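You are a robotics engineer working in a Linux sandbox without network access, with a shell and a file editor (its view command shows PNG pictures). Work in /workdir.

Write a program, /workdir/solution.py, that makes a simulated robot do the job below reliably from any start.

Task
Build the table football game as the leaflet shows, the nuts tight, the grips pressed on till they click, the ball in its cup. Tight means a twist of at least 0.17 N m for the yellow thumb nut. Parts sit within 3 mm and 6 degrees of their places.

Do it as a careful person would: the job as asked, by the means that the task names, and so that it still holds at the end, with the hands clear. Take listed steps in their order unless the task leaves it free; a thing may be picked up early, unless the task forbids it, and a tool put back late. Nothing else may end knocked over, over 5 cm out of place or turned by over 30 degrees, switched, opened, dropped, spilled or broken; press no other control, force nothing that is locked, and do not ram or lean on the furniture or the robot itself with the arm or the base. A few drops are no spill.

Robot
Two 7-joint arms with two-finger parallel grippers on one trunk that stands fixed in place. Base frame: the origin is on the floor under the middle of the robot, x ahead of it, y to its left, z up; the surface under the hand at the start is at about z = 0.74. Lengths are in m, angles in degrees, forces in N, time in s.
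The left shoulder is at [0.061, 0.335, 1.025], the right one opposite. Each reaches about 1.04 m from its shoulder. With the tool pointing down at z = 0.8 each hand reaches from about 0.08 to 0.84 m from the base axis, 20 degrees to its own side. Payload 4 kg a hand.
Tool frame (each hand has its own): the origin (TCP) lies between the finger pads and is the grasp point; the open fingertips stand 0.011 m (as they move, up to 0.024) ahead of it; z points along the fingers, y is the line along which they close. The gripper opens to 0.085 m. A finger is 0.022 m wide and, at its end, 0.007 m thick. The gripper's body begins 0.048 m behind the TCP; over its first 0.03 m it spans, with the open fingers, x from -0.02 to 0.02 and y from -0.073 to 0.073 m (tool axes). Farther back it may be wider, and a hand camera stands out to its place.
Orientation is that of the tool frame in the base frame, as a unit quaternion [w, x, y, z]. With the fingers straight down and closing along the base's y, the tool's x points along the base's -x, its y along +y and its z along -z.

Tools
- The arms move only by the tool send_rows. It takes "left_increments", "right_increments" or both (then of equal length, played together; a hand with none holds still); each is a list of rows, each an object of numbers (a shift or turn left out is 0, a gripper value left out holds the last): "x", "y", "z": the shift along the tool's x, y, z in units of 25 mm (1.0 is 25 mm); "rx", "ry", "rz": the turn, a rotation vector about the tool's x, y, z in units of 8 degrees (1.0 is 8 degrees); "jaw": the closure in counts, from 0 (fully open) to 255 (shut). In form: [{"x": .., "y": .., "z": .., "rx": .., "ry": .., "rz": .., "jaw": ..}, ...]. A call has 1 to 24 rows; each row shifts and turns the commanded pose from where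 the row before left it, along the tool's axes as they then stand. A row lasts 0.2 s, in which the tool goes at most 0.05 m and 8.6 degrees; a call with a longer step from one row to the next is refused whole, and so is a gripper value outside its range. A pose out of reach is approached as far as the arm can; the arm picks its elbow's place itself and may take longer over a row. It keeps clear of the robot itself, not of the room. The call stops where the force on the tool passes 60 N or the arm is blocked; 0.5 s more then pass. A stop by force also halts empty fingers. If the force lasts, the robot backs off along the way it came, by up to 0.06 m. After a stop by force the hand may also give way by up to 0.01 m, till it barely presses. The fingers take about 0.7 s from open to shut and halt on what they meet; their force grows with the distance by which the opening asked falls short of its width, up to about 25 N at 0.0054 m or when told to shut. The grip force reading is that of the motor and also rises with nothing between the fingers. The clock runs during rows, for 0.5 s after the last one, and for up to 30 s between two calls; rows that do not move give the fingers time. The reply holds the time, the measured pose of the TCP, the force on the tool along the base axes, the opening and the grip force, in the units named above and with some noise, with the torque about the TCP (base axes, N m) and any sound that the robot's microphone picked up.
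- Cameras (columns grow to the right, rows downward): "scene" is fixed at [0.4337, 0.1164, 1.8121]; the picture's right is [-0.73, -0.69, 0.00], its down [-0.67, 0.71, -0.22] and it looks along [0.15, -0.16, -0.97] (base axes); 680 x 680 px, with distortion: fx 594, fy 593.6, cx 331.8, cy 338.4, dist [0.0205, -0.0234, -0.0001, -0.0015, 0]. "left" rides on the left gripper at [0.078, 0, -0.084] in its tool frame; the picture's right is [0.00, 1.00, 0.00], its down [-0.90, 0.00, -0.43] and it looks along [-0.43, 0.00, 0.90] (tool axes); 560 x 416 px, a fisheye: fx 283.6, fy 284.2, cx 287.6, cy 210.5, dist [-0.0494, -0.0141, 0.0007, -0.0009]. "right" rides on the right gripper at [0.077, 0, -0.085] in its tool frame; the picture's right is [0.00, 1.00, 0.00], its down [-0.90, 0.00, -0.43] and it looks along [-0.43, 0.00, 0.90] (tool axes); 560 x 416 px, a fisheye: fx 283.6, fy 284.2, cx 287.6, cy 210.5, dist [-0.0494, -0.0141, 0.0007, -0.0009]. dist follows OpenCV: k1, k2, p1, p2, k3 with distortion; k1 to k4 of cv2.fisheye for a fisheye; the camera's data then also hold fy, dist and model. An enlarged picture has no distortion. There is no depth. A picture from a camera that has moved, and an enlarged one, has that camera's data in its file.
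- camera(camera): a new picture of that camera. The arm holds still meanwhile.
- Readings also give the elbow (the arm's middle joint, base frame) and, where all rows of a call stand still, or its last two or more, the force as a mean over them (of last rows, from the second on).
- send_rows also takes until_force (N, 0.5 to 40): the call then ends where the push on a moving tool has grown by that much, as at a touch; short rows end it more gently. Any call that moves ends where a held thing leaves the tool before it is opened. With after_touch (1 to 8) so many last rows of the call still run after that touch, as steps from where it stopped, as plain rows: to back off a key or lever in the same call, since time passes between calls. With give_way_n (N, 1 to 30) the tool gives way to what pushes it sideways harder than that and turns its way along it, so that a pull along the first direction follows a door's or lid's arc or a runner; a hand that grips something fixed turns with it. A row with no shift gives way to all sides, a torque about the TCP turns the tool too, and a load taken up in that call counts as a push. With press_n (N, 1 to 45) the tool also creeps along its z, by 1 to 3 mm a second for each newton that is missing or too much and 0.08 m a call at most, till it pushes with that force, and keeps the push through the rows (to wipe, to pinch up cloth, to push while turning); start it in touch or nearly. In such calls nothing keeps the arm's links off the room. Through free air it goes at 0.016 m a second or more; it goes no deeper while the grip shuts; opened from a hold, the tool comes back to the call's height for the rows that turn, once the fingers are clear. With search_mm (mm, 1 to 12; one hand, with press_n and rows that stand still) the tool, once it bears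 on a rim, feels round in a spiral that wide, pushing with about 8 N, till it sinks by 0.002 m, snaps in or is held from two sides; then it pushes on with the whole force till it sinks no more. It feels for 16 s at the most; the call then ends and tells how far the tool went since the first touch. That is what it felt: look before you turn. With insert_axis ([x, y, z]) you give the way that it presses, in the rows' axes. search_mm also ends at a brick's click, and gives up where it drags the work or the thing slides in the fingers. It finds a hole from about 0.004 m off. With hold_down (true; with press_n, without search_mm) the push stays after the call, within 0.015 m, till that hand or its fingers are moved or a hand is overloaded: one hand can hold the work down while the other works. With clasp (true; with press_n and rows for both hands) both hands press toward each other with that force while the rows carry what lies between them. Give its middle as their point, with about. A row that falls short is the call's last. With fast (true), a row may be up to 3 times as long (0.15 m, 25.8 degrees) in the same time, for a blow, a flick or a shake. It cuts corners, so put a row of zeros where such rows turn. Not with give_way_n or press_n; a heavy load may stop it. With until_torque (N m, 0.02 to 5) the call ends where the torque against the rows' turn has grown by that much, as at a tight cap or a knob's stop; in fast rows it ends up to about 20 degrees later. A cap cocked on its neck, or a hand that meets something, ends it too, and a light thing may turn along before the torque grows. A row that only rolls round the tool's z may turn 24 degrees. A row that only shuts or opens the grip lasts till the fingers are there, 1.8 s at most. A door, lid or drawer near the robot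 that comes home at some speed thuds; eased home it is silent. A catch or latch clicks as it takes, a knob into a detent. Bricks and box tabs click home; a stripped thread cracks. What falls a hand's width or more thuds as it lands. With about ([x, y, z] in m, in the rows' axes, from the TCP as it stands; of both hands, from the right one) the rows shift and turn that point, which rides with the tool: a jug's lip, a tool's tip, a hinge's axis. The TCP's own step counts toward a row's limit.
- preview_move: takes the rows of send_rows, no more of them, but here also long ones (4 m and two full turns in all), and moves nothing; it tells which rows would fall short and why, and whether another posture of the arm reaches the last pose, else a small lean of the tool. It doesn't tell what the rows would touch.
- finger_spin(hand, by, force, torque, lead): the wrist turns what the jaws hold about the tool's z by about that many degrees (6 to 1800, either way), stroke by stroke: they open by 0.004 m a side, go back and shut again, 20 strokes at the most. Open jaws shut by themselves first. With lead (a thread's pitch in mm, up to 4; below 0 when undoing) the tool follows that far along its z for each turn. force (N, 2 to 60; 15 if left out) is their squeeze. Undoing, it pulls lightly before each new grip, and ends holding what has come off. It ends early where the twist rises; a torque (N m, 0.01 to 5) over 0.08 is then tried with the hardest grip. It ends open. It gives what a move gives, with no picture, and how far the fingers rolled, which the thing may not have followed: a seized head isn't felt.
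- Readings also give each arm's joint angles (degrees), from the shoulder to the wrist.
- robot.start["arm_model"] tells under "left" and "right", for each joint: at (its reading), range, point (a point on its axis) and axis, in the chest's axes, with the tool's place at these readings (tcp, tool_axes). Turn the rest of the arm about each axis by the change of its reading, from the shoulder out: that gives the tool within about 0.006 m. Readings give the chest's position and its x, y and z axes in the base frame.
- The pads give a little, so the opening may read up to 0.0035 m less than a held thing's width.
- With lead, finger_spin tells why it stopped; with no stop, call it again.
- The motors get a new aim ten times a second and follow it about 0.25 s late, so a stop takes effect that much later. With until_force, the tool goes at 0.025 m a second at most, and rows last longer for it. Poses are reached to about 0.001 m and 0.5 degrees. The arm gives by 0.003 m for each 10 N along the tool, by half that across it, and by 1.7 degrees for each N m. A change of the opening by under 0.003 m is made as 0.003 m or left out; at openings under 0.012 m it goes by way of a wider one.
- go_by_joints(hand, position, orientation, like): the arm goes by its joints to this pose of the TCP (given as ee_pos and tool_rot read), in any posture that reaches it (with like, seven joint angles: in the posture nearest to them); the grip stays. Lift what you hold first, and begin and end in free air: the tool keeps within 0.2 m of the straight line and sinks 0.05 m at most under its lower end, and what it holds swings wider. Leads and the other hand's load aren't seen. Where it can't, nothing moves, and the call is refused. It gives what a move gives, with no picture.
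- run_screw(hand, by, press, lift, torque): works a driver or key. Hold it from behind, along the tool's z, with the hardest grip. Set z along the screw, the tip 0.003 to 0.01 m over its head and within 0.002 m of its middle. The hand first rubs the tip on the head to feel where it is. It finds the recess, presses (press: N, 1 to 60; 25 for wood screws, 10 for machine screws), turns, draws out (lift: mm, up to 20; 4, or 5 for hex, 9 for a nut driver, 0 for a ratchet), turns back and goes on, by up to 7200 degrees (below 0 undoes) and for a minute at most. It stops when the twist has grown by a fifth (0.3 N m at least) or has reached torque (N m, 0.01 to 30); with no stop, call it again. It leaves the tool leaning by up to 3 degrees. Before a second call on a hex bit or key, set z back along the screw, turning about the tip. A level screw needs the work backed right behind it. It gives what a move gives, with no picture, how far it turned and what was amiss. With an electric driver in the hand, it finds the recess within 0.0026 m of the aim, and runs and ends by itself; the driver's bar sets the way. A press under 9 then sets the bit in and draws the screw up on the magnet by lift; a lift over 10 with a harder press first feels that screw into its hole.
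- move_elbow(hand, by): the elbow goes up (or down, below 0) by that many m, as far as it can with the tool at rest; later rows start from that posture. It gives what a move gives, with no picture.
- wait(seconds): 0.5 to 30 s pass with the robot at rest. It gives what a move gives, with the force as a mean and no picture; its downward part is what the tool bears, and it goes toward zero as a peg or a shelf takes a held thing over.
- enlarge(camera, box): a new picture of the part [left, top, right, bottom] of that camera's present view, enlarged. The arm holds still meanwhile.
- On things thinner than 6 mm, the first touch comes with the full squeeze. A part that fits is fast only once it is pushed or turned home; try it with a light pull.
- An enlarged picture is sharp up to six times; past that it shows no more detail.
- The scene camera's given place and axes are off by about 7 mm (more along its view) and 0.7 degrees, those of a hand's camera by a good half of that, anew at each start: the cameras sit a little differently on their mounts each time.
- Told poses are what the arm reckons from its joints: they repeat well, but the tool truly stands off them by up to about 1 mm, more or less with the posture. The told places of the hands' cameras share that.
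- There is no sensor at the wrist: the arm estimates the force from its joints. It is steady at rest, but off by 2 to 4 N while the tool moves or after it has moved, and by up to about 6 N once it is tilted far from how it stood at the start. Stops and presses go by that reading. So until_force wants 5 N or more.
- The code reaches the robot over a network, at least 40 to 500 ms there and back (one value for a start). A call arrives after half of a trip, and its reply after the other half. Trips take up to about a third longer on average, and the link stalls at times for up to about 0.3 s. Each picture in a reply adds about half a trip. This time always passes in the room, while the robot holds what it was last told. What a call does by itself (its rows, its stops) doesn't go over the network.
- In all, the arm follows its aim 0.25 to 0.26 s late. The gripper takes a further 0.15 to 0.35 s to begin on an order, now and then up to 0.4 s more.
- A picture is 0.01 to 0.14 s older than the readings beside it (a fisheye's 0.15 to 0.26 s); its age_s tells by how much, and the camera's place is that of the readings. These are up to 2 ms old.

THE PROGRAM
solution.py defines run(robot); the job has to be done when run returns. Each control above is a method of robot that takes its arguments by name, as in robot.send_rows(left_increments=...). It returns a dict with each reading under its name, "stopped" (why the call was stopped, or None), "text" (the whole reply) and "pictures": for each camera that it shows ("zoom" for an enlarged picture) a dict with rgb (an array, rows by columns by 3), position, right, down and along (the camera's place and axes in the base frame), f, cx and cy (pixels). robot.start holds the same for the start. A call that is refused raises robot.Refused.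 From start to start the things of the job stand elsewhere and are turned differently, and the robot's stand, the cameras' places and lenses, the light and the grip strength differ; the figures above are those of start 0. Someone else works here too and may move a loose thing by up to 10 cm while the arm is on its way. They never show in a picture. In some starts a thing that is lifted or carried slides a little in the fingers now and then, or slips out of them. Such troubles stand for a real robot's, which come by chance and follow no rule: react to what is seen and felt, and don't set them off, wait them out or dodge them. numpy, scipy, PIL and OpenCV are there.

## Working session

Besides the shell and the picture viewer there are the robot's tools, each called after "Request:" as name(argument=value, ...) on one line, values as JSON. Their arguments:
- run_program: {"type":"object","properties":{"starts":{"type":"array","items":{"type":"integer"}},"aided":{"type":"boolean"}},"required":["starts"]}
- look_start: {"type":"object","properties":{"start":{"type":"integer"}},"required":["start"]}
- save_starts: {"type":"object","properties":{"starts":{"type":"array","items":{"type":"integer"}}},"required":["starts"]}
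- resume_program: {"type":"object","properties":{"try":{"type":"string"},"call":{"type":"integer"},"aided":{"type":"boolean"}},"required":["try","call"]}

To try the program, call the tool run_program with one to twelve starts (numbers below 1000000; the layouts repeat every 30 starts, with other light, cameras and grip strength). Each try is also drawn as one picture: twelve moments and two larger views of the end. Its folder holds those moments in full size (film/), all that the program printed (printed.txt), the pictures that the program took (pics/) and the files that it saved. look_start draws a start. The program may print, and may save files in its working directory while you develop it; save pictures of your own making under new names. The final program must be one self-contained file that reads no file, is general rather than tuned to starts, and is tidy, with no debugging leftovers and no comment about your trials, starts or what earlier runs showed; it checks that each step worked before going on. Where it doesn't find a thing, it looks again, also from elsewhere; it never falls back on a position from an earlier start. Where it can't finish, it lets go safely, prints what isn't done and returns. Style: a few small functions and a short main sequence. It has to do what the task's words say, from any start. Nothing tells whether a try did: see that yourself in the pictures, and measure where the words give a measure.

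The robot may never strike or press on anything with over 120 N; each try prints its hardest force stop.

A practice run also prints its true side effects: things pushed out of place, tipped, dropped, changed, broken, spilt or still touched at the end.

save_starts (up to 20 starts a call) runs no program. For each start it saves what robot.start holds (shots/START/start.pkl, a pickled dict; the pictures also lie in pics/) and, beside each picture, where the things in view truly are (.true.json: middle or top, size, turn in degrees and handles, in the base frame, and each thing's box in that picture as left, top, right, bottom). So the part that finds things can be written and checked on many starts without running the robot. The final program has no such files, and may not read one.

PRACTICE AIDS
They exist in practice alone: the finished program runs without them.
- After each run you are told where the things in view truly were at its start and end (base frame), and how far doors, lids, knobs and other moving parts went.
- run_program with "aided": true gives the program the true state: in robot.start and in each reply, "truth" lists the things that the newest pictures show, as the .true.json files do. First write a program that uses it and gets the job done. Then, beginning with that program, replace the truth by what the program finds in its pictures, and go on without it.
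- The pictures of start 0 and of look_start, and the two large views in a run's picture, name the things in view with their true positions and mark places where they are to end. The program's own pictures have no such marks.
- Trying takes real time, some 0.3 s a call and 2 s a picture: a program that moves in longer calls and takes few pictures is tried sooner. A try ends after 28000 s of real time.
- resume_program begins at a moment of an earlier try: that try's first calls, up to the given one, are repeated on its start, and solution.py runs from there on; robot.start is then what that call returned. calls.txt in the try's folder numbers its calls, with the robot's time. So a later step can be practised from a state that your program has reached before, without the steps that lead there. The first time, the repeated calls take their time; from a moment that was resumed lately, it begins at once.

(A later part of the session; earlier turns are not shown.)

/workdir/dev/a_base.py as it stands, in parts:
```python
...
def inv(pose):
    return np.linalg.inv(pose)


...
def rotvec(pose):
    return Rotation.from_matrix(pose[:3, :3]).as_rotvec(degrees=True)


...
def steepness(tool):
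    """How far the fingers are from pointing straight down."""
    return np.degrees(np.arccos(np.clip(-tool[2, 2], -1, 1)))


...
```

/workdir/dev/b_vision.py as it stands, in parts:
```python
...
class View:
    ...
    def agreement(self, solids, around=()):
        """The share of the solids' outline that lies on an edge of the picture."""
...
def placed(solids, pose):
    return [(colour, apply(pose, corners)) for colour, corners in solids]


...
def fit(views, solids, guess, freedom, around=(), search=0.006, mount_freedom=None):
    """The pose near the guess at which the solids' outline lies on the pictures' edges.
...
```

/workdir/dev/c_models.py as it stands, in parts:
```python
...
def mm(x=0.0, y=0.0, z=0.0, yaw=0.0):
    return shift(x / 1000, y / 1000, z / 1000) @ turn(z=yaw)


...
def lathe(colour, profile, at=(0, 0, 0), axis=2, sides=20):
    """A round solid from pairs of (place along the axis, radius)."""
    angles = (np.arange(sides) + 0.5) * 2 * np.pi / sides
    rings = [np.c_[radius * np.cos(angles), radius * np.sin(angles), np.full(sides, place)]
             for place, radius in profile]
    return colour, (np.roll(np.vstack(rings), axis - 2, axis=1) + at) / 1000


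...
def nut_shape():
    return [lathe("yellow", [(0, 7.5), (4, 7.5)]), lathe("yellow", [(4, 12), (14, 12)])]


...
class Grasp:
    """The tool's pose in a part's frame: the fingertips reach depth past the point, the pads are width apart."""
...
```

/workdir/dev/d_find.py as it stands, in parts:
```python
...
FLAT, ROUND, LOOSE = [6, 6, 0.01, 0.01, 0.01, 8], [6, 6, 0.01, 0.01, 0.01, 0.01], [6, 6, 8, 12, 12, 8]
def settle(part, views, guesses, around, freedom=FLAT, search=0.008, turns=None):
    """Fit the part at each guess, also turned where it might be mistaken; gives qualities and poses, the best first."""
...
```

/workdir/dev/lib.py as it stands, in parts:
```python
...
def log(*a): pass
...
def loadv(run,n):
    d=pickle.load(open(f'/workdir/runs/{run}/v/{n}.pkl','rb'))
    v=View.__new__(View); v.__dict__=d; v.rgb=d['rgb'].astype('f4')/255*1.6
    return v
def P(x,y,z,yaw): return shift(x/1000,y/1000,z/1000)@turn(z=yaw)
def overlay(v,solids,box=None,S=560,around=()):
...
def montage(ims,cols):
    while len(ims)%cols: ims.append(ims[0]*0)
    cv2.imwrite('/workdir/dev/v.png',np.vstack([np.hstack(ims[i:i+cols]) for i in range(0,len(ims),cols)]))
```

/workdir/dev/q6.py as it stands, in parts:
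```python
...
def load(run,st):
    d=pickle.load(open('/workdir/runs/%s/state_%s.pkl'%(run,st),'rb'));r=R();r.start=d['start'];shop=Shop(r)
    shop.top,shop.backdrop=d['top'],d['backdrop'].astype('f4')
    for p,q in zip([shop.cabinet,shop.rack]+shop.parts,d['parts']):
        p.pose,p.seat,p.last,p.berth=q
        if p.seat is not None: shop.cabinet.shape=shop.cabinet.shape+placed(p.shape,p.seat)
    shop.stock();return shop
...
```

```bash
cd /workdir; ls runs/037_start157 | head; cut -c1-330 runs/037_start157/log.txt | grep -vE "review|cabinet" | sed -n 1,60p; cat dev/w.py; cat dev/dbg.py
```

```text
calls.txt
drift.txt
f
film
film.png
log.txt
pics
printed.txt
solution.py
v
#596 t0 TROUBLE the thumb nut isn't found
#626 t1885 locate thumb nut (0,None) tilted (0,None) (0,None)
#626 t1885 locate thumb nut (0.5749,[990.2 -495.3 751.9 y72.0 s90.0]) (0.5273,[995.2 -480.5 751.9 y-105.2 s90.0]) (0.3119,[996.2 -487.4 740.0 y75.1]) tilted (0.5742,[989.7 -495.4 751.6 y42.4 s83.0]) (0.5708,[990.4 -495.2 753.7 y-118.1 s78.1])
#633 t1925 locate thumb nut (0.5568,[989.3 -496.0 751.9 y-112.0 s90.0]) (0.3946,[995.3 -480.1 751.9 y70.8 s90.0]) (0.2773,[994.6 -487.5 740.0 y75.4]) tilted (0.6667,[988.6 -496.4 752.8 y90.5 s84.6]) (0.6661,[988.6 -495.9 752.6 y36.7 s83.4])
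#633 t1925 slide thumb nut [-92.73  24.85   0.  ] 4.081 right [984.4 -486.0 788.4 y-15.0 s48.0]
#637 t1942 pressed r [987.9 -487.2 787.7 y-15.3 s47.9] off [ 0.3 -0.2  1. ] F [ 1.  -0.8  0.6] T [0.02, -0.05, 0.17] o 0 15 J [ -8  80   0  28  12  24 -16] None
#638 t1943 pressed r [988.6 -487.7 787.6 y-15.4 s48.2] off [ 1.  -0.7  2.9] F [ 0.8 -1.3  1.8] T [-0.04, -0.05, 0.18] o 0 15.2 J [ -8  80   0  28  12  24 -17] None
#639 t1948 slid r [893.4 -461.5 783.8 y-15.3 s47.8] off [-0.7  0.3 -0.5] F [ 0.5  0.2 -2.5] T [-0.03, -0.22, 0.08] o 0 15.5 J [ -2  65  10  67  11   1 -24] None
#650 t1969 locate thumb nut (0.6282,[977.9 -491.3 751.9 y71.7 s90.0]) (0.4308,[983.3 -475.0 751.9 y71.8 s90.0]) (0.3136,[982.9 -482.1 740.0 y76.2]) tilted (0.6864,[976.8 -491.3 752.8 y51.4 s86.6]) (0.6793,[977.0 -491.3 752.9 y18.9 s87.4])
#650 t1969 slid to [988.6 -496.4 752.8 y90.5 s84.6] [977.9 -491.3 751.9 y71.7 s90.0]
#650 t1969 route thumb nut right 18.18 14 [965.8 -479.9 766.9 y-18.3 s45.0] [710.5 -447.4 772.4 y-6.4 s15.0] False
#655 t2009 inspect thumb nut 0.1459 0.1274 [976.2 -491.1 751.9 y35.0 s90.0] (0.00171,6.619)
#657 t2011 inspect thumb nut 0.2504 0.1216 [976.1 -491.3 751.9 y36.0 s90.0] (0.001803,5.683)
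#660 t2019 grasp thumb nut 0.016 14
#660 t2019 TROUBLE the fingers missed the thumb nut
#695 t2082 locate thumb nut (0.6312,[977.6 -491.3 751.9 y-110.9 s90.0]) (0.4358,[983.7 -475.0 751.9 y-109.2 s90.0]) (0.2707,[983.1 -481.7 740.0 y60.5]) tilted (0.6807,[976.6 -491.3 753.5 y113.7 s89.3]) (0.6724,[976.8 -491.4 753.4 y77.2 s89.1])
#695 t2082 route thumb nut right 18.56 14 [966.0 -479.4 766.9 y-20.9 s45.0] [716.2 -442.5 772.4 y88.1 s15.0] False
#698 t2117 inspect thumb nut 0.1387 0.1304 [976.2 -491.2 751.9 y34.1 s90.0] (0.001353,4.977)
#702 t2122 inspect thumb nut 0.2524 0.1109 [976.2 -491.2 751.9 y34.6 s90.0] (0.001377,4.488)
#707 t2132 grasp thumb nut 0.0157 14
#709 t2135 hold thumb nut 0.3235 0.734 0.7657 [ 3.45 -0.24 -0.  ] [ 3.79 -0.15 -1.57] 1.319  [ 0.27  1.05 -0.  ]
#712 t2146 set down r [715.8 -446.2 776.0 y88.4 s14.6] off [0. 0. 0.] F [ 1.2  0.1 -0.4] T [-0.02, 0.18, 0.17] o 0.0157 24.8 J [-15  68 -34  52  48  73  71] stopped in row 3 (right hand): the force on the tool changed by as much as was asked; the commanded pose now lies on the row's line, as far along as the tool got
#714 t2149 route thumb nut right 8.81 24 [698.4 -447.4 765.6 y-1.9 s45.0] [704.3 -440.7 764.6 y148.1 s45.0] False
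#718 t2164 inspect thumb nut 0.4287 0.2045 [721.2 -450.3 751.9 y178.7 s90.0] (0.002742,0.5922)
#722 t2172 grasp thumb nut 0.0241 24
#724 t2175 hold thumb nut 0.2572 0.7005 0.8975 [1.49 1.01 0.  ] [-3.96  0.44  7.63] 4.02  [ 0.28  0.93 -0.  ]
#724 t2175 TROUBLE the thumb nut has slid in the fingers
#728 t2184 set down r [695.1 -449.5 768.1 y-1.2 s41.2] off [ 0.1 -0.1 -0.2] F [ 1.2 -0.7 -1.2] T [0.13, 0.1, 0.22] o 0.0241 24.4 J [-16  51  -2 107  24 -19 -12] None
#760 t2240 locate thumb nut (0.5726,[717.6 -449.6 751.9 y179.2 s90.0]) (0.3125,[700.9 -449.2 751.9 y177.7 s90.0]) (0.1948,[706.9 -449.8 740.0 y60.2]) tilted (0.6433,[717.8 -449.9 753.2 y83.4 s88.8]) (0.6374,[717.7 -449.4 753.2 y99.0 s88.1])
#760 t2240 route thumb nut right 8.802 24 [692.9 -449.2 765.6 y-0.8 s45.0] [702.4 -446.1 764.6 y172.0 s45.0] False
#764 t2261 inspect thumb nut 0.3747 0.2268 [717.3 -450.0 751.9 y178.8 s90.0] (0.0005109,0.3864)
#766 t2264 inspect thumb nut 0.4359 0.2187 [717.3 -450.1 751.9 y178.4 s90.0] (0.0005759,0.8149)
#769 t2272 grasp thumb nut 0.0241 24
#771 t2275 hold thumb nut 0.2159 0.7115 0.8986 [1.38 0.93 0.  ] [-3.83  0.39  7.31] 4.245  [ 0.28  0.93 -0.  ]
#771 t2275 TROUBLE the thumb nut has slid in the fingers
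#775 t2284 set down r [691.2 -448.9 767.4 y-1.6 s40.8] off [ 0.2  0.  -0. ] F [ 0.4 -1.8 -0.7] T [-0.04, -0.06, 0.15] o 0.0241 24.9 J [-24  52 -13 107   3 -17  14] None
#807 t2340 locate thumb nut (0.6243,[713.5 -449.2 751.9 y179.3 s90.0]) (0.4587,[697.8 -449.1 751.9 y1.0 s90.0]) (0.2567,[703.8 -448.7 740.0 y60.3]) tilted (0.6448,[713.5 -449.2 752.6 y-179.5 s88.4]) (0.6429,[713.6 -448.9 752.9 y-178.0 s87.5])
#807 t2340 route thumb nut right 8.803 24 [688.9 -448.9 765.6 y-0.7 s45.0] [701.8 -443.7 764.6 y152.7 s45.0] False
#810 t2360 inspect thumb nut 0.3873 0.2401 [713.1 -449.4 751.9 y178.3 s90.0] (0.0004281,0.9741)
#812 t2362 inspect thumb nut 0.467 0.2326 [713.1 -449.4 751.9 y177.8 s90.0] (0.0004373,1.47)
#817 t2373 grasp thumb nut 0.0241 24
#819 t2376 hold thumb nut 0.2602 0.7074 0.8562 [1.93 0.95 0.  ] [-2.17  0.59  4.89] 5.452  [ 0.28  0.93 -0.  ]
#819 t2376 TROUBLE the thumb nut has slid in the fingers
#823 t2385 set down r [687.7 -447.5 768.1 y-2.3 s39.9] off [0.1 0.1 1.3] F [-1.  -2.   1.4] T [0.13, -0.13, 0.44] o 0.0241 25.2 J [-20  51  -9 107  10 -16   5] None
#851 t2435 locate thumb nut (0.6296,[710.5 -447.8 751.9 y-179.7 s90.0]) (0.3609,[692.9 -447.8 751.9 y-0.4 s90.0]) (0.2059,[699.5 -448.0 740.0 y16.2]) tilted (0.6723,[710.6 -447.7 753.9 y-29.2 s89.2]) (0.6646,[710.6 -447.8 753.7 y-7.9 s89.6])
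#851 t2435 route thumb nut right 8.789 24 [685.8 -447.9 765.6 y0.3 s45.0] [696.4 -446.0 764.6 y171.7 s45.0] False
#854 t2457 inspect thumb nut 0.3832 0.2493 [709.6 -448.2 751.9 y178.8 s90.0] (0.0009416,1.546)
#856 t2459 inspect thumb nut 0.4316 0.214 [709.6 -448.3 751.9 y178.1 s90.0] (0.0009968,2.195)
#861 t2470 grasp thumb nut 0.0241 24
#863 t2473 hold thumb nut 0.2774 0.7 0.8743 [1.27 0.89 0.  ] [-4.14  0.35  7.6 ] 4.518  [ 0.28  0.93 -0.  ]
#863 t2473 TROUBLE the thumb nut has slid in the fingers
#867 t2482 set down r [683.3 -447.2 768.0 y-1.5 s40.6] off [ 0.2 -0.1  0.2] F [ 1.4 -1.4 -1.9] T [0.04, -0.05, 0.52] o 0.0241 24.7 J [-24  51 -14 108   3 -18  15] None
#897 t2534 locate thumb nut (0.605,[704.8 -447.3 751.9 y-1.7 s90.0]) (0.3246,[687.1 -446.7 751.9 y177.4 s90.0]) (0.1764,[693.6 -447.2 740.0 y15.0]) tilted (0.6436,[704.8 -447.3 753.7 y-11.1 s88.5]) (0.6406,[704.8 -448.0 753.8 y-33.3 s88.3])
#897 t2534 route thumb nut right 8.78 24 [680.2 -446.6 765.6 y-1.7 s45.0] [690.6 -451.0 764.6 y-167.3 s45.0] False
#901 t2557 inspect thumb nut 0.4128 0.2254 [703.9 -447.8 751.9 y178.8 s90.0] (0.001046,0.4491)
#905 t2565 grasp thumb nut 0.0241 24
#907 t2568 hold thumb nut 0.2526 0.7029 0.8979 [1.98 0.99 0.  ] [-3.64  0.41  7.86] 4.373  [ 0.28  0.93 -0.  ]
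#907 t2568 TROUBLE the thumb nut has slid in the fingers
# w.py RUN cols size N... : montage of saved views (N) or fit overlays (N_k)
import sys,pickle,cv2,numpy as np
run=sys.argv[1];cols=int(sys.argv[2]);S=int(sys.argv[3]);ims=[]
for n in sys.argv[4:]:
    r=run
    if '/' in n: r,n=n.split('/')
    im=cv2.imread(f'/workdir/runs/{r}/f/{n}.jpg') if '_' in n else np.clip((pickle.load(open(f'/workdir/runs/{r}/v/{n}.pkl','rb'))['rgb'][:,:,::-1]/255*1.3)**0.8*255,0,255).astype('u1')
    im=cv2.resize(im,(S,S),interpolation=cv2.INTER_AREA);cv2.putText(im,n,(4,16),0,0.5,(255,0,255),1);ims.append(im)
while len(ims)%cols: ims.append(ims[0]*0)
cv2.imwrite('/workdir/dev/v.png',np.vstack([np.hstack(ims[i:i+cols]) for i in range(0,len(ims),cols)]))


import pickle, time, os
_LOG = open('log.txt', 'w')
_T = {'robot': None, 'n': 0, 't': 0}
def _fmt(v):
    if isinstance(v, np.ndarray) and v.shape == (4, 4):
        s = np.linalg.norm(slant(v))
        return '[%.1f %.1f %.1f y%.1f%s]' % (*(v[:3, 3] * 1000), heading(v), ' s%.1f' % s if s > 0.05 else '')
    if isinstance(v, (float, np.floating)): return '%.4g' % v
    if isinstance(v, np.ndarray): return str(np.round(v, 2))
    if isinstance(v, tuple): return '(' + ','.join(map(_fmt, v)) + ')'
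    return str(v)
def log(*a):
    print('#%d t%.0f' % (_T['n'], _T['t']), *map(_fmt, a), file=_LOG, flush=True)
def show(a, tag='', cond=True):
    if not cond: return
    r = a.reply
    extra = [l[:400] for l in r['text'].split('\n') if not l.startswith(('left_', 'right_', 'time_s', 'chest', 'left joints', 'right joints', 'stopped'))]
    log(tag, a.side[0], a.pose, 'off', ((a.pose[:3, 3] - a.aim[:3, 3]) * 1000).round(1), 'F', a.force, 'T', r[a.side + '_torque'], 'o', a.opening, r[a.side + '_grasp_force'], 'J', a.joints.round().astype(int), r['stopped'] and r['stopped'][:200], *extra)
class Spy:
    def __init__(self, robot, first=0):
        self.r = robot; self.start = robot.start; self.Refused = robot.Refused; _T['n'] = first
        if not first: _T['start'] = dict(robot.start, pictures={k: dict(v, rgb=None) for k, v in robot.start['pictures'].items()})
    def __getattr__(self, name):
        f = getattr(self.r, name)
        def call(**k):
            _T['n'] += 1
            r = f(**k)
            _T['t'] = r.get('time_s', _T['t'])
            if name == 'finger_spin' and not _T.get('keys'): _T['keys'] = 1; log('KEYS', [k for k in r if not k.startswith(('left', 'right'))])
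            if 'truth' in r: _T['truth'] = r['truth']
            t = r.get('text', '')
            if r.get('stopped') and 'as was asked' not in r['stopped'] and 'torque asked' not in r['stopped'] and 'it sank' not in r['stopped']: log('STOPPED', r['stopped'][:250])
            for l in t.split('\n'):
                if l.lower().startswith(('sound', 'heard', 'microphone')): log('SOUND', l[:150])
            return r
        return call
_look = look
def look(arm, at=None, margin=25):
    before = arm.pose; v = _look(arm, at, margin)
    print(_T['n'], arm.side[0], int(arm.load is not None), _fmt((inv(before) @ arm.pose)[:3, 3] * 1000), _fmt(rotvec(inv(before) @ arm.pose)), _fmt(arm.pose), file=open('drift.txt', 'a'))
    os.makedirs('v', exist_ok=True)
    q = View.__new__(View); q.__dict__ = dict(v.__dict__); q.rgb = (np.clip(v.rgb / 1.6, 0, 1) * 255).astype('u1')
    pickle.dump(dict(q.__dict__, tool=arm.pose, side=arm.side), open('v/%d.pkl' % _T['n'], 'wb'))
    return v
def save(shop, name):
    ps = [shop.cabinet, shop.rack] + shop.parts
    d = dict(start=_T['start'], n=_T['n'], top=shop.top, backdrop=shop.backdrop.astype('f2'), retries=shop.retries,
             parts=[(p.pose, p.seat, p.last, p.berth) for p in ps],
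             arms={s: {k: v for k, v in a.__dict__.items() if k not in ('robot', 'reply', 'load', 'lens')} for s, a in shop.arms.items()})
    pickle.dump(d, open('state_%s.pkl' % name, 'wb')); log('STATE', name)
def restore(robot, path):
    d = pickle.load(open('/workdir/runs/' + path, 'rb'))
    spy = Spy(robot, d['n']); spy.start = _T['start'] = d['start']
    shop = Shop(spy)
    shop.top, shop.backdrop, shop.retries = d['top'], d['backdrop'].astype('f4'), d['retries']
    for p, q in zip([shop.cabinet, shop.rack] + shop.parts, d['parts']):
        p.pose, p.seat, p.last, p.berth = q
        if p.seat is not None: shop.cabinet.shape = shop.cabinet.shape + placed(p.shape, p.seat)
    shop.stock()
    for s, a in shop.arms.items():
        a.__dict__.update(d['arms'][s]); a.take(robot.start); a.aim = a.pose
    return shop
_fit = fit
def fit(views, solids, guess, freedom, around=(), search=0.006, mount_freedom=None):
    out = _fit(views, solids, guess, freedom, around, search, mount_freedom)
    if len(views) == 1 or _T.get('all'):
        v = views[-1]; im = np.clip(v.rgb * 190, 0, 255).astype('u1')[:, :, ::-1].copy()
        P, n, c = v.outline(placed(solids, out[0]), around)
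        if len(P):
            m, f = v.edges(P, n, c, 3)
            for u, mm_, ff in zip(v.project(P), m, f):
                cv2.circle(im, tuple(np.round(u * 8).astype(int)), 5, (255, 255, 0) if ff and abs(mm_) < 1.5 else (255, 0, 255), -1, shift=3)
        os.makedirs('f', exist_ok=True); k = 0
        while os.path.exists('f/%d_%d.jpg' % (_T['n'], k)): k += 1
        cv2.imwrite('f/%d_%d.jpg' % (_T['n'], k), im, [1, 92])
    return out
np.set_printoptions(suppress=True, precision=2, linewidth=200)
def strict(t):
    _T['troubles'] = _T.get('troubles', 0) + 1
    if _T['troubles'] > MAXT: raise SystemExit(0)
MAXT = 6
def true_hold(arm):
    tr = _T.get('truth')
    if not tr: return ''
    tr = tr['things'] if isinstance(tr, dict) else tr
    p = arm.pose @ arm.held
    pts = np.vstack([c for _, c in placed(arm.load.shape, p)]); mid = (pts.min(0) + pts.max(0)) / 2
    c = [t for t in tr if arm.load.kind in t['name'] and 'centre' in t]
    if not c: return 'no truth'
    t = min(c, key=lambda t: np.linalg.norm(np.array(t['centre']) - mid))
    return 'TRUE %s %s' % (_fmt(1000 * (np.array(t['centre']) - mid) @ arm.pose[:3, :3]), {k: v for k, v in t.items() if k not in ('name', 'centre', 'box', 'size', 'handles', 'foot_top_z')})
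```

```bash
cd /workdir; ls runs/037_start157/f | grep -E "^(718|724|709|764|771)_"; python3 dev/w.py 037_start157 4 380 718 718_0 724_0 724_1 709_0 709_1 764_0 771_1
```

```text
709_0.jpg
709_1.jpg
718_0.jpg
718_1.jpg
724_0.jpg
724_1.jpg
764_0.jpg
764_1.jpg
771_0.jpg
771_1.jpg
```

View /workdir/dev/v.png

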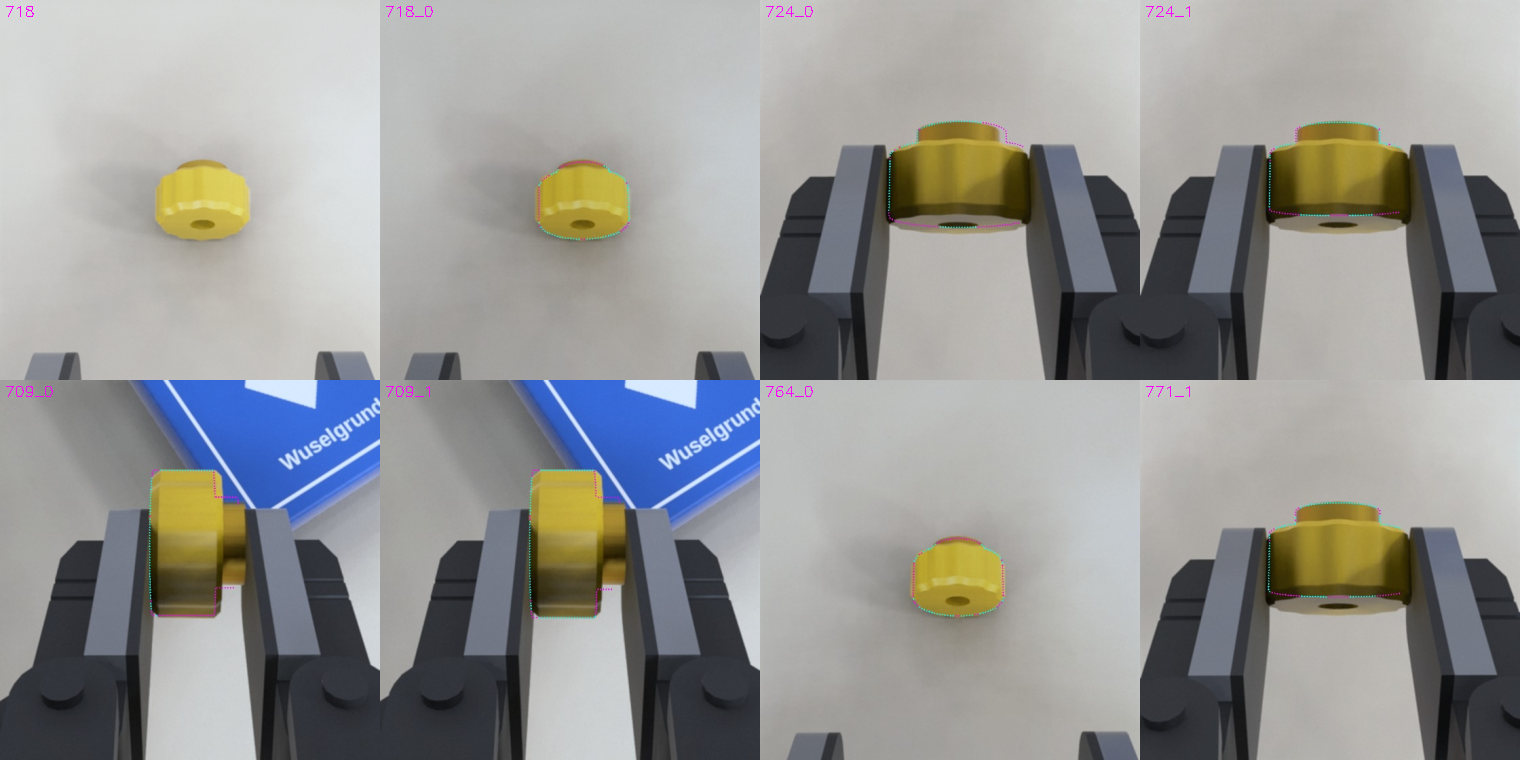

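```bash
cd /workdir/dev; cat lib.py; cat q6.py | head -40; cat q13.py | head -40; cat bench.py | head -50
```

```text
import os
_src=''.join(open('/workdir/dev/'+f).read() for f in ('a_base.py','b_vision.py','c_models.py','d_find.py','e_shop.py','f_steps.py'))
exec(_src)
import pickle
np.set_printoptions(suppress=True, precision=2, linewidth=200)
def log(*a): pass
def show(*a): pass
def loadv(run,n):
    d=pickle.load(open(f'/workdir/runs/{run}/v/{n}.pkl','rb'))
    v=View.__new__(View); v.__dict__=d; v.rgb=d['rgb'].astype('f4')/255*1.6
    return v
def P(x,y,z,yaw): return shift(x/1000,y/1000,z/1000)@turn(z=yaw)
def overlay(v,solids,box=None,S=560,around=()):
    im=np.clip(v.rgb*190,0,255).astype('u1')[:,:,::-1].copy()
    if box is None:
        px=v.project(corners_of(solids)); c=(px.min(0)+px.max(0))/2; r=np.ptp(px,axis=0).max()/2+20; box=(*(c-r),*(c+r))
    k=S/(box[2]-box[0])
    im=cv2.warpAffine(im,np.array([[k,0,-k*box[0]],[0,k,-k*box[1]]]),(S,S),flags=cv2.INTER_CUBIC)
    for col,c in solids:
        h=cv2.convexHull(((v.project(c)-box[:2])*k*8).astype('i4')); cv2.polylines(im,[h],True,(255,255,0),1,cv2.LINE_AA,shift=3)
    return im
def montage(ims,cols):
    while len(ims)%cols: ims.append(ims[0]*0)
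    cv2.imwrite('/workdir/dev/v.png',np.vstack([np.hstack(ims[i:i+cols]) for i in range(0,len(ims),cols)]))
import sys
sys.argv=sys.argv[:1]
exec(open('/workdir/dev/sim.py').read())
np.set_printoptions(suppress=True,precision=2,linewidth=200)
def load(run,st):
    d=pickle.load(open('/workdir/runs/%s/state_%s.pkl'%(run,st),'rb'));r=R();r.start=d['start'];shop=Shop(r)
    shop.top,shop.backdrop=d['top'],d['backdrop'].astype('f4')
    for p,q in zip([shop.cabinet,shop.rack]+shop.parts,d['parts']):
        p.pose,p.seat,p.last,p.berth=q
        if p.seat is not None: shop.cabinet.shape=shop.cabinet.shape+placed(p.shape,p.seat)
    shop.stock();return shop
if __name__=='__main__':
  for run,pose in (('031_start0',mm(437.6,-54.4,811,89.1)),('031_start5',mm(688,597,747,146.6))):
    shop=load(run,'2');p=shop.parts[6];p.pose=pose@turn(x=90)
    for arm in shop.arms.values():
        room=Room(arm,shop,shop.solids(p));start=Stop(p,[(0,p.pose)],lambda t,g:room.cost(t,wide(g)))
        S=spots(shop,p,arm);print(run,arm.side,'start',start.costs.min(),[(*(s[:2,3]*1000).round().tolist(),round(heading(s))) for s in S])
        for sg in (-30,30):
            p.drop=mm(z=21)@turn(x=sg)
            print(sg,[round(float(start.to(s)),1) for s in table_stops(shop,p,arm,p.lies[:1])])
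import sys
exec(open('/workdir/dev/bench.py').read().split("if __name__=='__main__':\n    ims")[0])
import pickle
def hv(run): return sorted(int(os.path.basename(f)[:-4]) for f in glob.glob(f'/workdir/runs/{run}/v/*.pkl'))
def survey_views(run):
    d=pickle.load(open(f'/workdir/runs/{run}/state_survey.pkl','rb'));H=[h for h in hv(run) if h<=d['n']][-16:];V=[]
    for h in H[:4]+H[8:12]:
        v=loadv(run,h);a=d['arms'][v.side];v.rgb/=a['balance']/a['balance'].mean();v.pose=v.pose@a['mount'];V.append(v)
    return V
if __name__=='__main__':
  ims=[]
  for run in ('035_start155','034_start5','035_start152'):
    shop=load(run,'survey');V=survey_views(run);plan=Plan(V,LOW,HIGH);part=shop.rack;pose=P(675,360,740,0)
    shape=part.shape;out={}
    for colour in ('brown','dark','red','blue'):
        solids=[s for s in shape if s[0]==colour]
        level = np.median([0.8 * c[:, 2].max() + 0.2 * c[:, 2].min() for _, c in solids])
        layer=plan.layer(colour,round(TABLE+level,3));inside=stamp(solids,0);ring=grown(inside,0.006)-inside
        sc=cv2.filter2D(layer,-1,inside/inside.sum()-ring/ring.sum());i,j=cells(pose[:3,3]);out[colour]=round(float(sc[i-3:i+4,j-3:j+4].max()),2)
        if colour in('brown','red'): ims.append(cv2.cvtColor((layer[100:300,460:660]*255).astype('u1'),8))
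    print(run,out,settle(part,V,[pose],shop.solids(part),turns=1)[0][0])
  montage([cv2.resize(i,(220,220)) for i in ims],6)
  for run,st,ns in (('035_start154','8',(538,540)),('035_start157','10',(612,614,616))):
    shop=load(run,st)
    for n in ns:
        v=loadv(run,n);t=(tint(v.rgb,'yellow')>.5).astype('u1');k,lab,s,c=cv2.connectedComponentsWithStats(t)
        for a,cc in zip(s[1:,4],c[1:]):
            g=v.ground(cc,TABLE+.01)
            if a>25 and g[0]>.8 and g[1]<-.1: print(run,n,a,g,shop.top[cells(g)],shop.backdrop[cells(g)])
import sys,time,glob,re
A=sys.argv[1:];sys.argv=sys.argv[:1]
exec(open('/workdir/dev/q6.py').read().split("if __name__=='__main__':\n  for run,pose")[0])
import os
L=open('/workdir/dev/lib.py').read();exec(L[L.index('def loadv'):])
CASES=[('032_start137','0',1,253,(787,-472,775)),('032_start137','0',1,261,(787,-472,775)),('032_start142','survey',0,229,(549,-161,789)),('032_start149','0',1,374,(670,-262,768)),
 ('032_start144','16',17,857,(471,7,791)),('032_start147','14',15,1090,(635,-53,750)),('032_start139','1',2,287,(651,215,791)),('032_start140','4',5,494,(526,63,795)),
 ('031_start0','2',6,285,(438,-56,811)),('032_start136','14',15,698,None),('032_start136','14',15,731,None),('032_start146','15',16,None,None),('032_start143','17',18,919,(402,-55,795))]
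def case(k):
    run,st,i,n,truth=CASES[k];shop=load(*(('032_start139','0') if st=='survey' else (run,st)));p=shop.parts[i];p.pose=p.berth=None;shop.stock()
    T=open(f'/workdir/runs/{run}/log.txt').read()
    if n is None: n=int(re.findall(r'#(\d+) t\d+ locate',T.split('TESTDROP')[-1])[0])
    if st=='survey':
        c=re.findall(r'#(\d+) t\d+ (?:cabinet|calibrate \w+) \S+ \[(\S+) (\S+) 740.0 y(\S+)\]',T);c=[x for x in c if int(x[0])<n][-1];shop.cabinet.pose=P(float(c[1]),float(c[2]),740,float(c[3]))
        for q in shop.loose():
            q.pose=None
        shop.cabinet.shape=cabinet_shape();shop.rack.pose=None
    have=sorted(int(os.path.basename(f)[:-4]) for f in glob.glob(f'/workdir/runs/{run}/v/*.pkl'))
    V=[loadv(run,h) for h in have[have.index(n)-2:have.index(n)+1]]
    W=[loadv(run,h) for h in have[have.index(n)-10:have.index(n)-2]]
    point=np.array(truth[:2])/1000+[.02,-.02] if truth else V[1].ground(V[1].centre,TABLE)[:2]
    return shop,p,V,W,point,truth
def middle(p,pose):
    c=corners_of(placed(p.shape,pose));return ((c.min(0)+c.max(0))*500).round()
if __name__=='__main__':
    ims=[]
    for k in (map(int,A) if A else range(len(CASES))):
        shop,p,V,W,point,truth=case(k);reach=.11+radius(p.shape);t=time.time()
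        q,pose=locate(shop,p,Plan(V,point-reach,point+reach,shop.solids()),anyhow=True)
        print(k,p.name,'%.2f'%q,pose is not None and middle(p,pose),truth,pose is not None and 's%.0f'%np.linalg.norm(slant(pose)),'%.0fs'%(time.time()-t),flush=True)
        if pose is not None: ims.append(overlay(V[1],placed(p.shape,pose),S=300))
    montage(ims,4)
```

```bash
cd /workdir; grep -hE "inspect thumb|hold thumb|feel" runs/035_start150/log.txt | cut -c1-200 | sed -n 1,60p | grep -A3 -E "thumb" | head -50
```

```text
#423 t913 inspect thumb nut 0.2262 0 [749.7 -452.5 740.0 y179.7] (0.001073,3.012e-05)
#425 t916 inspect thumb nut 0.3298 0 [749.8 -452.7 740.0 y179.7] (0.001022,1.18e-05)
#431 t929 hold thumb nut 0.8268 0.8128 0.7805 [-0.07  0.02  0.  ] [0.41 0.02 0.04] -1.454  [ 0.77  0.3  -0.  ]
#437 t939 hold thumb nut 0.9125 0.9075 0.8923 [ 0.16 -0.3  -0.  ] [ 0.29 -0.33  0.12] -0.6438  [ 0.74  0.31 -0.  ]
#442 t948 feel 0 0.1186 [-0.75 -0.31  0.12] [0.8 0.1 2.6] 
#452 t1139 inspect thumb nut 0.2451 0 [697.0 -536.1 740.0 y-0.3] (0.000807,1.804e-05)
#454 t1142 inspect thumb nut 0.3258 0 [697.0 -536.2 740.0 y-0.3] (0.0008636,1e-05)
#460 t1155 hold thumb nut 0.9032 0.9141 0.8965 [-0.1 -0.3 -0. ] [ 0.59 -0.34 -0.52] -0.7086  [ 0.74  0.31 -0.  ]
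#466 t1165 hold thumb nut 0.9199 0.9144 0.9154 [ 0.24 -0.02 -0.  ] [ 0.14 -0.03  0.21] -0.1407  [ 0.7  0.3 -0. ]
#469 t1171 feel 0 6.089 [-0.25  0.88  6.09] [-1.4 -1.4  0.1] 
#471 t1175 feel 1 0.1893 [ 0.25 -0.62  0.19] [-1.5 -0.9  2.2] 
#481 t1370 inspect thumb nut 0.4437 0 [851.2 -392.5 740.0 y-15.0] (0.0008157,2.52e-05)
#486 t1380 hold thumb nut 0.8131 0.8456 0.8541 [-0.   -0.16  0.  ] [ 0.74 -0.1  -1.9 ] 1.99  [ 0.7  0.3 -0. ]
#493 t1396 inspect thumb nut 0.2997 0 [728.4 -421.1 740.0 y-165.0] (0.001124,2.18e-05)
#495 t1399 inspect thumb nut 0.3925 0 [728.3 -421.1 740.0 y-165.0] (0.001125,2.804e-05)
#500 t1410 hold thumb nut 0.9524 0.939 0.95 [ 0.03  0.08 -0.  ] [-0.1   0.   -1.24] 2.683  [ 0.7   0.22 -0.  ]
#506 t1421 hold thumb nut 0.9426 0.9376 0.952 [-0.08 -0.1   0.  ] [ 0.26 -0.16 -1.23] 1.718  [ 0.7  0.3 -0. ]
#509 t1427 feel 0 4.696 [0.06 0.29 4.7 ] [ 0.1 -0.2  2.3] 
#511 t1430 feel 1 4.996 [0.26 0.59 5.  ] [-0.2  0.2  3.7] 
#513 t1434 feel 2 -0.1036 [-0.74 -0.11 -0.1 ] [-0.8  1.   3.4] 
#521 t1630 inspect thumb nut 0.2139 0 [612.5 -328.3 740.0 y-165.5] (0.001051,4.885e-06)
#523 t1633 inspect thumb nut 0.3362 0 [612.3 -328.3 740.0 y-165.5] (0.00108,1.848e-05)
#528 t1644 hold thumb nut 0.9078 0.8926 0.9128 [-0.04 -0.23 -0.  ] [-0.01 -0.21 -1.65] 3.596  [ 0.7  0.3 -0. ]
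#533 t1653 hold thumb nut 0.8593 0.8664 0.8701 [-0.03  0.02 -0.  ] [-0.1   0.01 -1.11] 2.687  [ 0.7   0.22 -0.  ]
#536 t1659 feel 0 -0.4348 [-0.23  0.17 -0.43] [-0.3  0.1  7.1] 
#562 t1895 feel 0 -2.784 [ 2.78 -0.12 -0.52] [-2.8  1.5  0. ] [633.3 -88.5 811.2 y-0.8 s25.1]
#606 t1981 feel 0 -2.901 [ 2.9  -0.32  0.44] [-1.4  0.   0.9] [635.5 41.7 810.9 y-0.7 s24.8]
```

```bash
cd /workdir/dev; cat > q16.py <<'E'
exec(open('/workdir/dev/lib.py').read())
import re
def nut(top,ch,boss=4,R=12,rb=7.5):
    return [lathe("yellow", [(0, rb), (boss, rb)]), lathe("yellow", [(boss,R-ch),(boss+ch, R), (top-ch, R),(top,R-ch)])]
cases=[]
for run in ('035_start150','035_start151','035_start153','035_start158'):
    T=open(f'/workdir/runs/{run}/log.txt').read()
    for n,x,y in re.findall(r'#(\d+) t\d+ inspect thumb nut \S+ \S+ \[(\S+) (\S+) 740.0',T)[:5]:
        cases.append((loadv(run,int(n)),P(float(x),float(y),740,0)))
class Q: kind='nut'
for name,sh in dict(old=nut_shape(),a=nut(16,1.2),b=nut(16,1.5),c=nut(15,1.2),d=nut(16,1,R=12),e=nut(16,1.2,R=11.7),f=nut(15.5,1.2,R=11.7),g=nut(16,1.2,5)).items():
    Q.shape=sh
    R=[settle(Q,[v],[p],[],ROUND,0.005,1)[0] for v,p in cases]
    print(name,'q %.3f'%np.mean([r[0] for r in R]),'agree %.3f'%np.mean([v.agreement(placed(sh,r[1])) for (v,p),r in zip(cases,R)]),'shift',np.mean([(inv(v.tool)@r[1]-inv(v.tool)@p)[:3,3]*1000 for (v,p),r in zip(cases,R)],0))
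sh=nut(16,1.2);Q.shape=sh
ims=[]
for v,p in cases[::3][:4]:
    ims.append(overlay(v,placed(nut_shape(),p),S=300))
for v,p in cases[::3][:4]:
    ims.append(overlay(v,placed(sh,settle(Q,[v],[p],[],ROUND,0.005,1)[0][1]),S=300))
montage(ims,4)
E
python3 q16.py
```

```text
old q 0.478 agree 0.895 shift [0.03 0.07 0.  ]
a q 0.494 agree 0.901 shift [ 0.32 -0.03  0.  ]
b q 0.448 agree 0.878 shift [ 0.31 -0.01  0.  ]
c q 0.391 agree 0.840 shift [0.14 0.04 0.  ]
d q 0.503 agree 0.905 shift [ 0.35 -0.03  0.  ]
e q 0.272 agree 0.731 shift [ 0.34 -0.05  0.01]
f q 0.228 agree 0.678 shift [0.21 0.02 0.  ]
g q 0.436 agree 0.868 shift [ 0.46 -0.05  0.01]
```

View /workdir/dev/v.png

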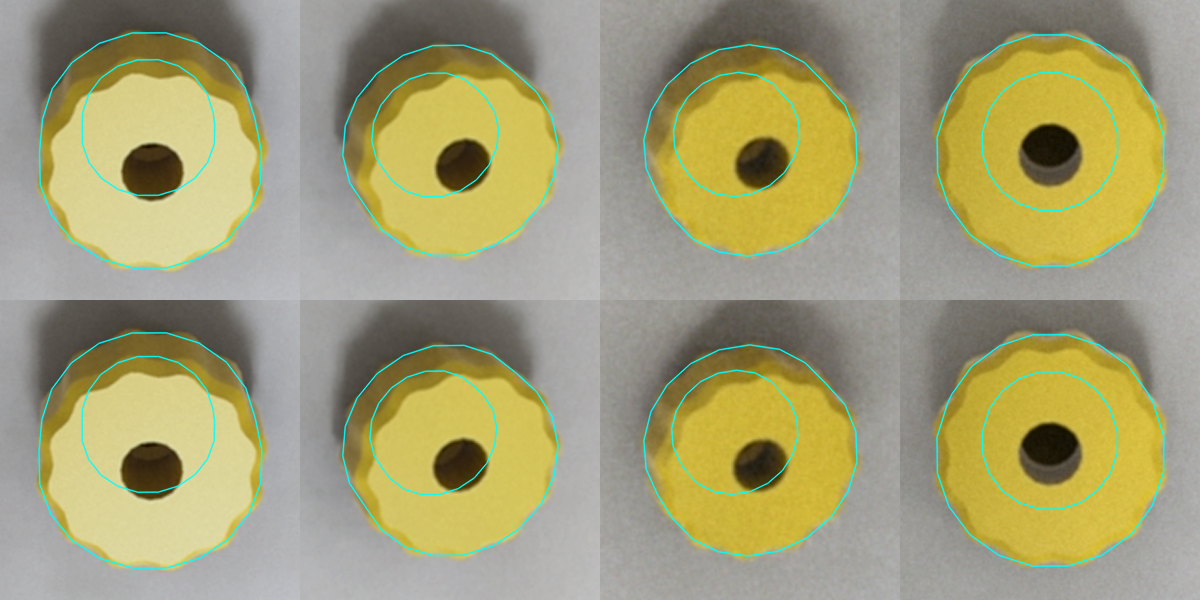

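```bash
cd /workdir/dev; cat > q17.py <<'E'
exec(open('/workdir/dev/q16.py').read().split("for name,sh in")[0])
holds=[]
for run in ('035_start150','035_start151','035_start153','035_start158','035_start159','035_start160'):
    T=open(f'/workdir/runs/{run}/log.txt').read()
    for n in re.findall(r'#(\d+) t\d+ hold thumb nut',T)[:6]:
        v=loadv(run,int(n))
        if steepness(v.tool)<2: holds.append(v)
g=Grasp((0,0,9),24,4.5)
def sight(v,shape,held):
    shape=placed(shape,held);seen=v.tool@mm(.5,.3)
    poses = [fit([v], shape, seen, f, search=0.005)[0] for f in ([2, 0.5] + [0.01] * 4, [4, 0.5, 3, 0.01, 4, 0.01])]
    a,b=[(v.agreement(placed(shape,p)),inv(seen)@p) for p in poses]
    return np.r_[a[0],b[0],a[1][:2,3]*1000,b[1][[0,2],3]*1000,rotvec(b[1])[1]]
v724=[loadv('037_start157',n) for n in (724,771,863)]
for name,sh in dict(old=nut_shape(),d=nut(16,1),h=nut(16,1,R=12.2),i=nut(16,1.2,R=12.3),j=nut(16,1.5,R=12.4),k=nut(16,1,R=12.4)).items():
    Q.shape=sh
    R=[settle(Q,[v],[p],[],ROUND,0.005,1)[0] for v,p in cases]
    print(name,'q %.3f'%np.mean([r[0] for r in R]),'agree %.3f'%np.mean([v.agreement(placed(sh,r[1])) for (v,p),r in zip(cases,R)]),'shift',np.mean([(inv(v.tool)@r[1]-inv(v.tool)@p)[:3,3]*1000 for (v,p),r in zip(cases,R)],0))
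    H=np.array([sight(v,sh,inv(g.tool)) for v in holds]);print('   hold',len(H),H.mean(0),H.std(0))
    for v in v724[:2]:
        print('   724',sight(v,sh,inv(Grasp((0,0,9),24,4.5,lean=-45).tool)),sight(v,sh,inv(Grasp((0,0,9),24,4.5,lean=45).tool))[:2])
E
python3 q17.py
```

```text
old q 0.478 agree 0.895 shift [0.03 0.07 0.  ]
   hold 31 [ 0.91  0.92 -0.41 -0.23 -0.23 -0.86  1.34] [0.04 0.04 0.69 0.28 0.73 0.88 2.05]
   724 [0.41 0.41 0.51 1.32 0.32 0.03 0.49] [0.68 0.89]
   724 [ 0.43  0.42  0.98  1.29  0.4   1.67 -0.76] [0.71 0.9 ]
d q 0.503 agree 0.905 shift [ 0.35 -0.03  0.  ]
   hold 31 [ 0.9   0.92  0.36 -0.21 -0.23  0.07  1.55] [0.04 0.04 0.68 0.29 0.71 0.88 2.03]
   724 [ 0.42  0.39  0.29  1.   -1.36  3.76 -1.91] [0.56 0.74]
   724 [ 0.42  0.43  0.66  1.3   0.    1.42 -0.06] [0.58 0.74]
h q 0.482 agree 0.868 shift [ 0.34 -0.    0.01]
   hold 31 [ 0.82  0.92  0.35 -0.22 -1.18  1.36  1.53] [0.05 0.03 0.65 0.35 0.7  0.86 1.93]
   724 [ 0.4   0.41  0.08  1.21 -0.78  2.03 -1.03] [0.56 0.75]
   724 [ 0.41  0.42  0.45  1.23 -0.21  1.78 -0.89] [0.56 0.76]
i q 0.455 agree 0.839 shift [0.33 0.   0.01]
   hold 31 [ 0.83  0.92  0.32 -0.21 -1.06  1.48  0.77] [0.05 0.04 0.66 0.37 0.69 0.91 1.75]
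   724 [ 0.42  0.41  0.01  1.27 -0.69  1.82 -1.13] [0.55 0.75]
   724 [ 0.4   0.43  0.4   1.27 -0.63  2.26 -0.66] [0.55 0.77]
j q 0.434 agree 0.820 shift [0.31 0.01 0.01]
   hold 31 [ 0.87  0.92  0.28 -0.2  -0.67  1.27 -0.11] [0.05 0.03 0.68 0.37 0.7  0.88 1.54]
   724 [ 0.38  0.4   0.01  1.05 -0.49  1.62 -1.54] [0.52 0.74]
   724 [ 0.39  0.43  0.41  1.3  -0.93  2.67 -0.58] [0.54 0.75]
k q 0.368 agree 0.742 shift [ 0.35 -0.    0.01]
   hold 31 [ 0.68  0.91  0.16 -0.19 -2.14  2.77  1.27] [0.05 0.03 0.63 0.44 0.73 0.91 2.06]
   724 [ 0.39  0.39 -0.07  1.01 -0.81  1.84 -1.4 ] [0.55 0.75]
   724 [ 0.39  0.4   0.21  1.32 -1.14  2.84 -0.76] [0.55 0.77]
```

```bash
cd /workdir/dev; cat > q18.py <<'E'
import re,glob,numpy as np,pickle
ok=[];bad=[];first=[]
for d in sorted(glob.glob('/workdir/runs/03[05]_*')):
    L=open(d+'/log.txt').read().split('\n');cur=None
    for l in L:
        m=re.match(r'#(\d+) t\d+ hold (.*?) [\d.]+ ',l)
        if m: cur=m.group(2);n=m.group(1)
        m=re.match(r'#\d+ t\d+ feel (\d+) (\S+) \[\s*(\S+)\s+(\S+)\s+(\S+?)\s*\]',l)
        if m and cur=='thumb nut':
            try: T=pickle.load(open(f'{d}/v/{n}.pkl','rb'))['tool']
            except Exception: continue
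            o=np.array([float(m.group(3)),float(m.group(4)),0])@T[:3,:3]
            (ok if float(m.group(2))<2 else bad).append(o[:2])
            if m.group(1)=='0': first.append(float(m.group(2))<2)
ok,bad=np.array(ok),np.array(bad)
print(len(ok),len(bad),np.mean(first));print('ok',ok.mean(0),ok.std(0),'bad',bad.mean(0),bad.std(0))
for lo,hi in ((-3,-.8),(-.8,-.3),(-.3,.3),(.3,.8),(.8,3)):
    print(lo,hi,[(int(((ok[:,k]>lo)&(ok[:,k]<=hi)).sum()),int(((bad[:,k]>lo)&(bad[:,k]<=hi)).sum())) for k in (0,1)])
E
python3 q18.py
```

```text
88 72 0.6818181818181818
ok [-0.39624028  0.06584889] [0.4480801  0.55053381] bad [ 0.28546012 -0.07081846] [0.59906514 0.67442823]
-3 -0.8 [(13, 2), (5, 6)]
-0.8 -0.3 [(39, 5), (16, 21)]
-0.3 0.3 [(31, 34), (37, 25)]
0.3 0.8 [(4, 16), (22, 12)]
0.8 3 [(1, 15), (8, 8)]
```

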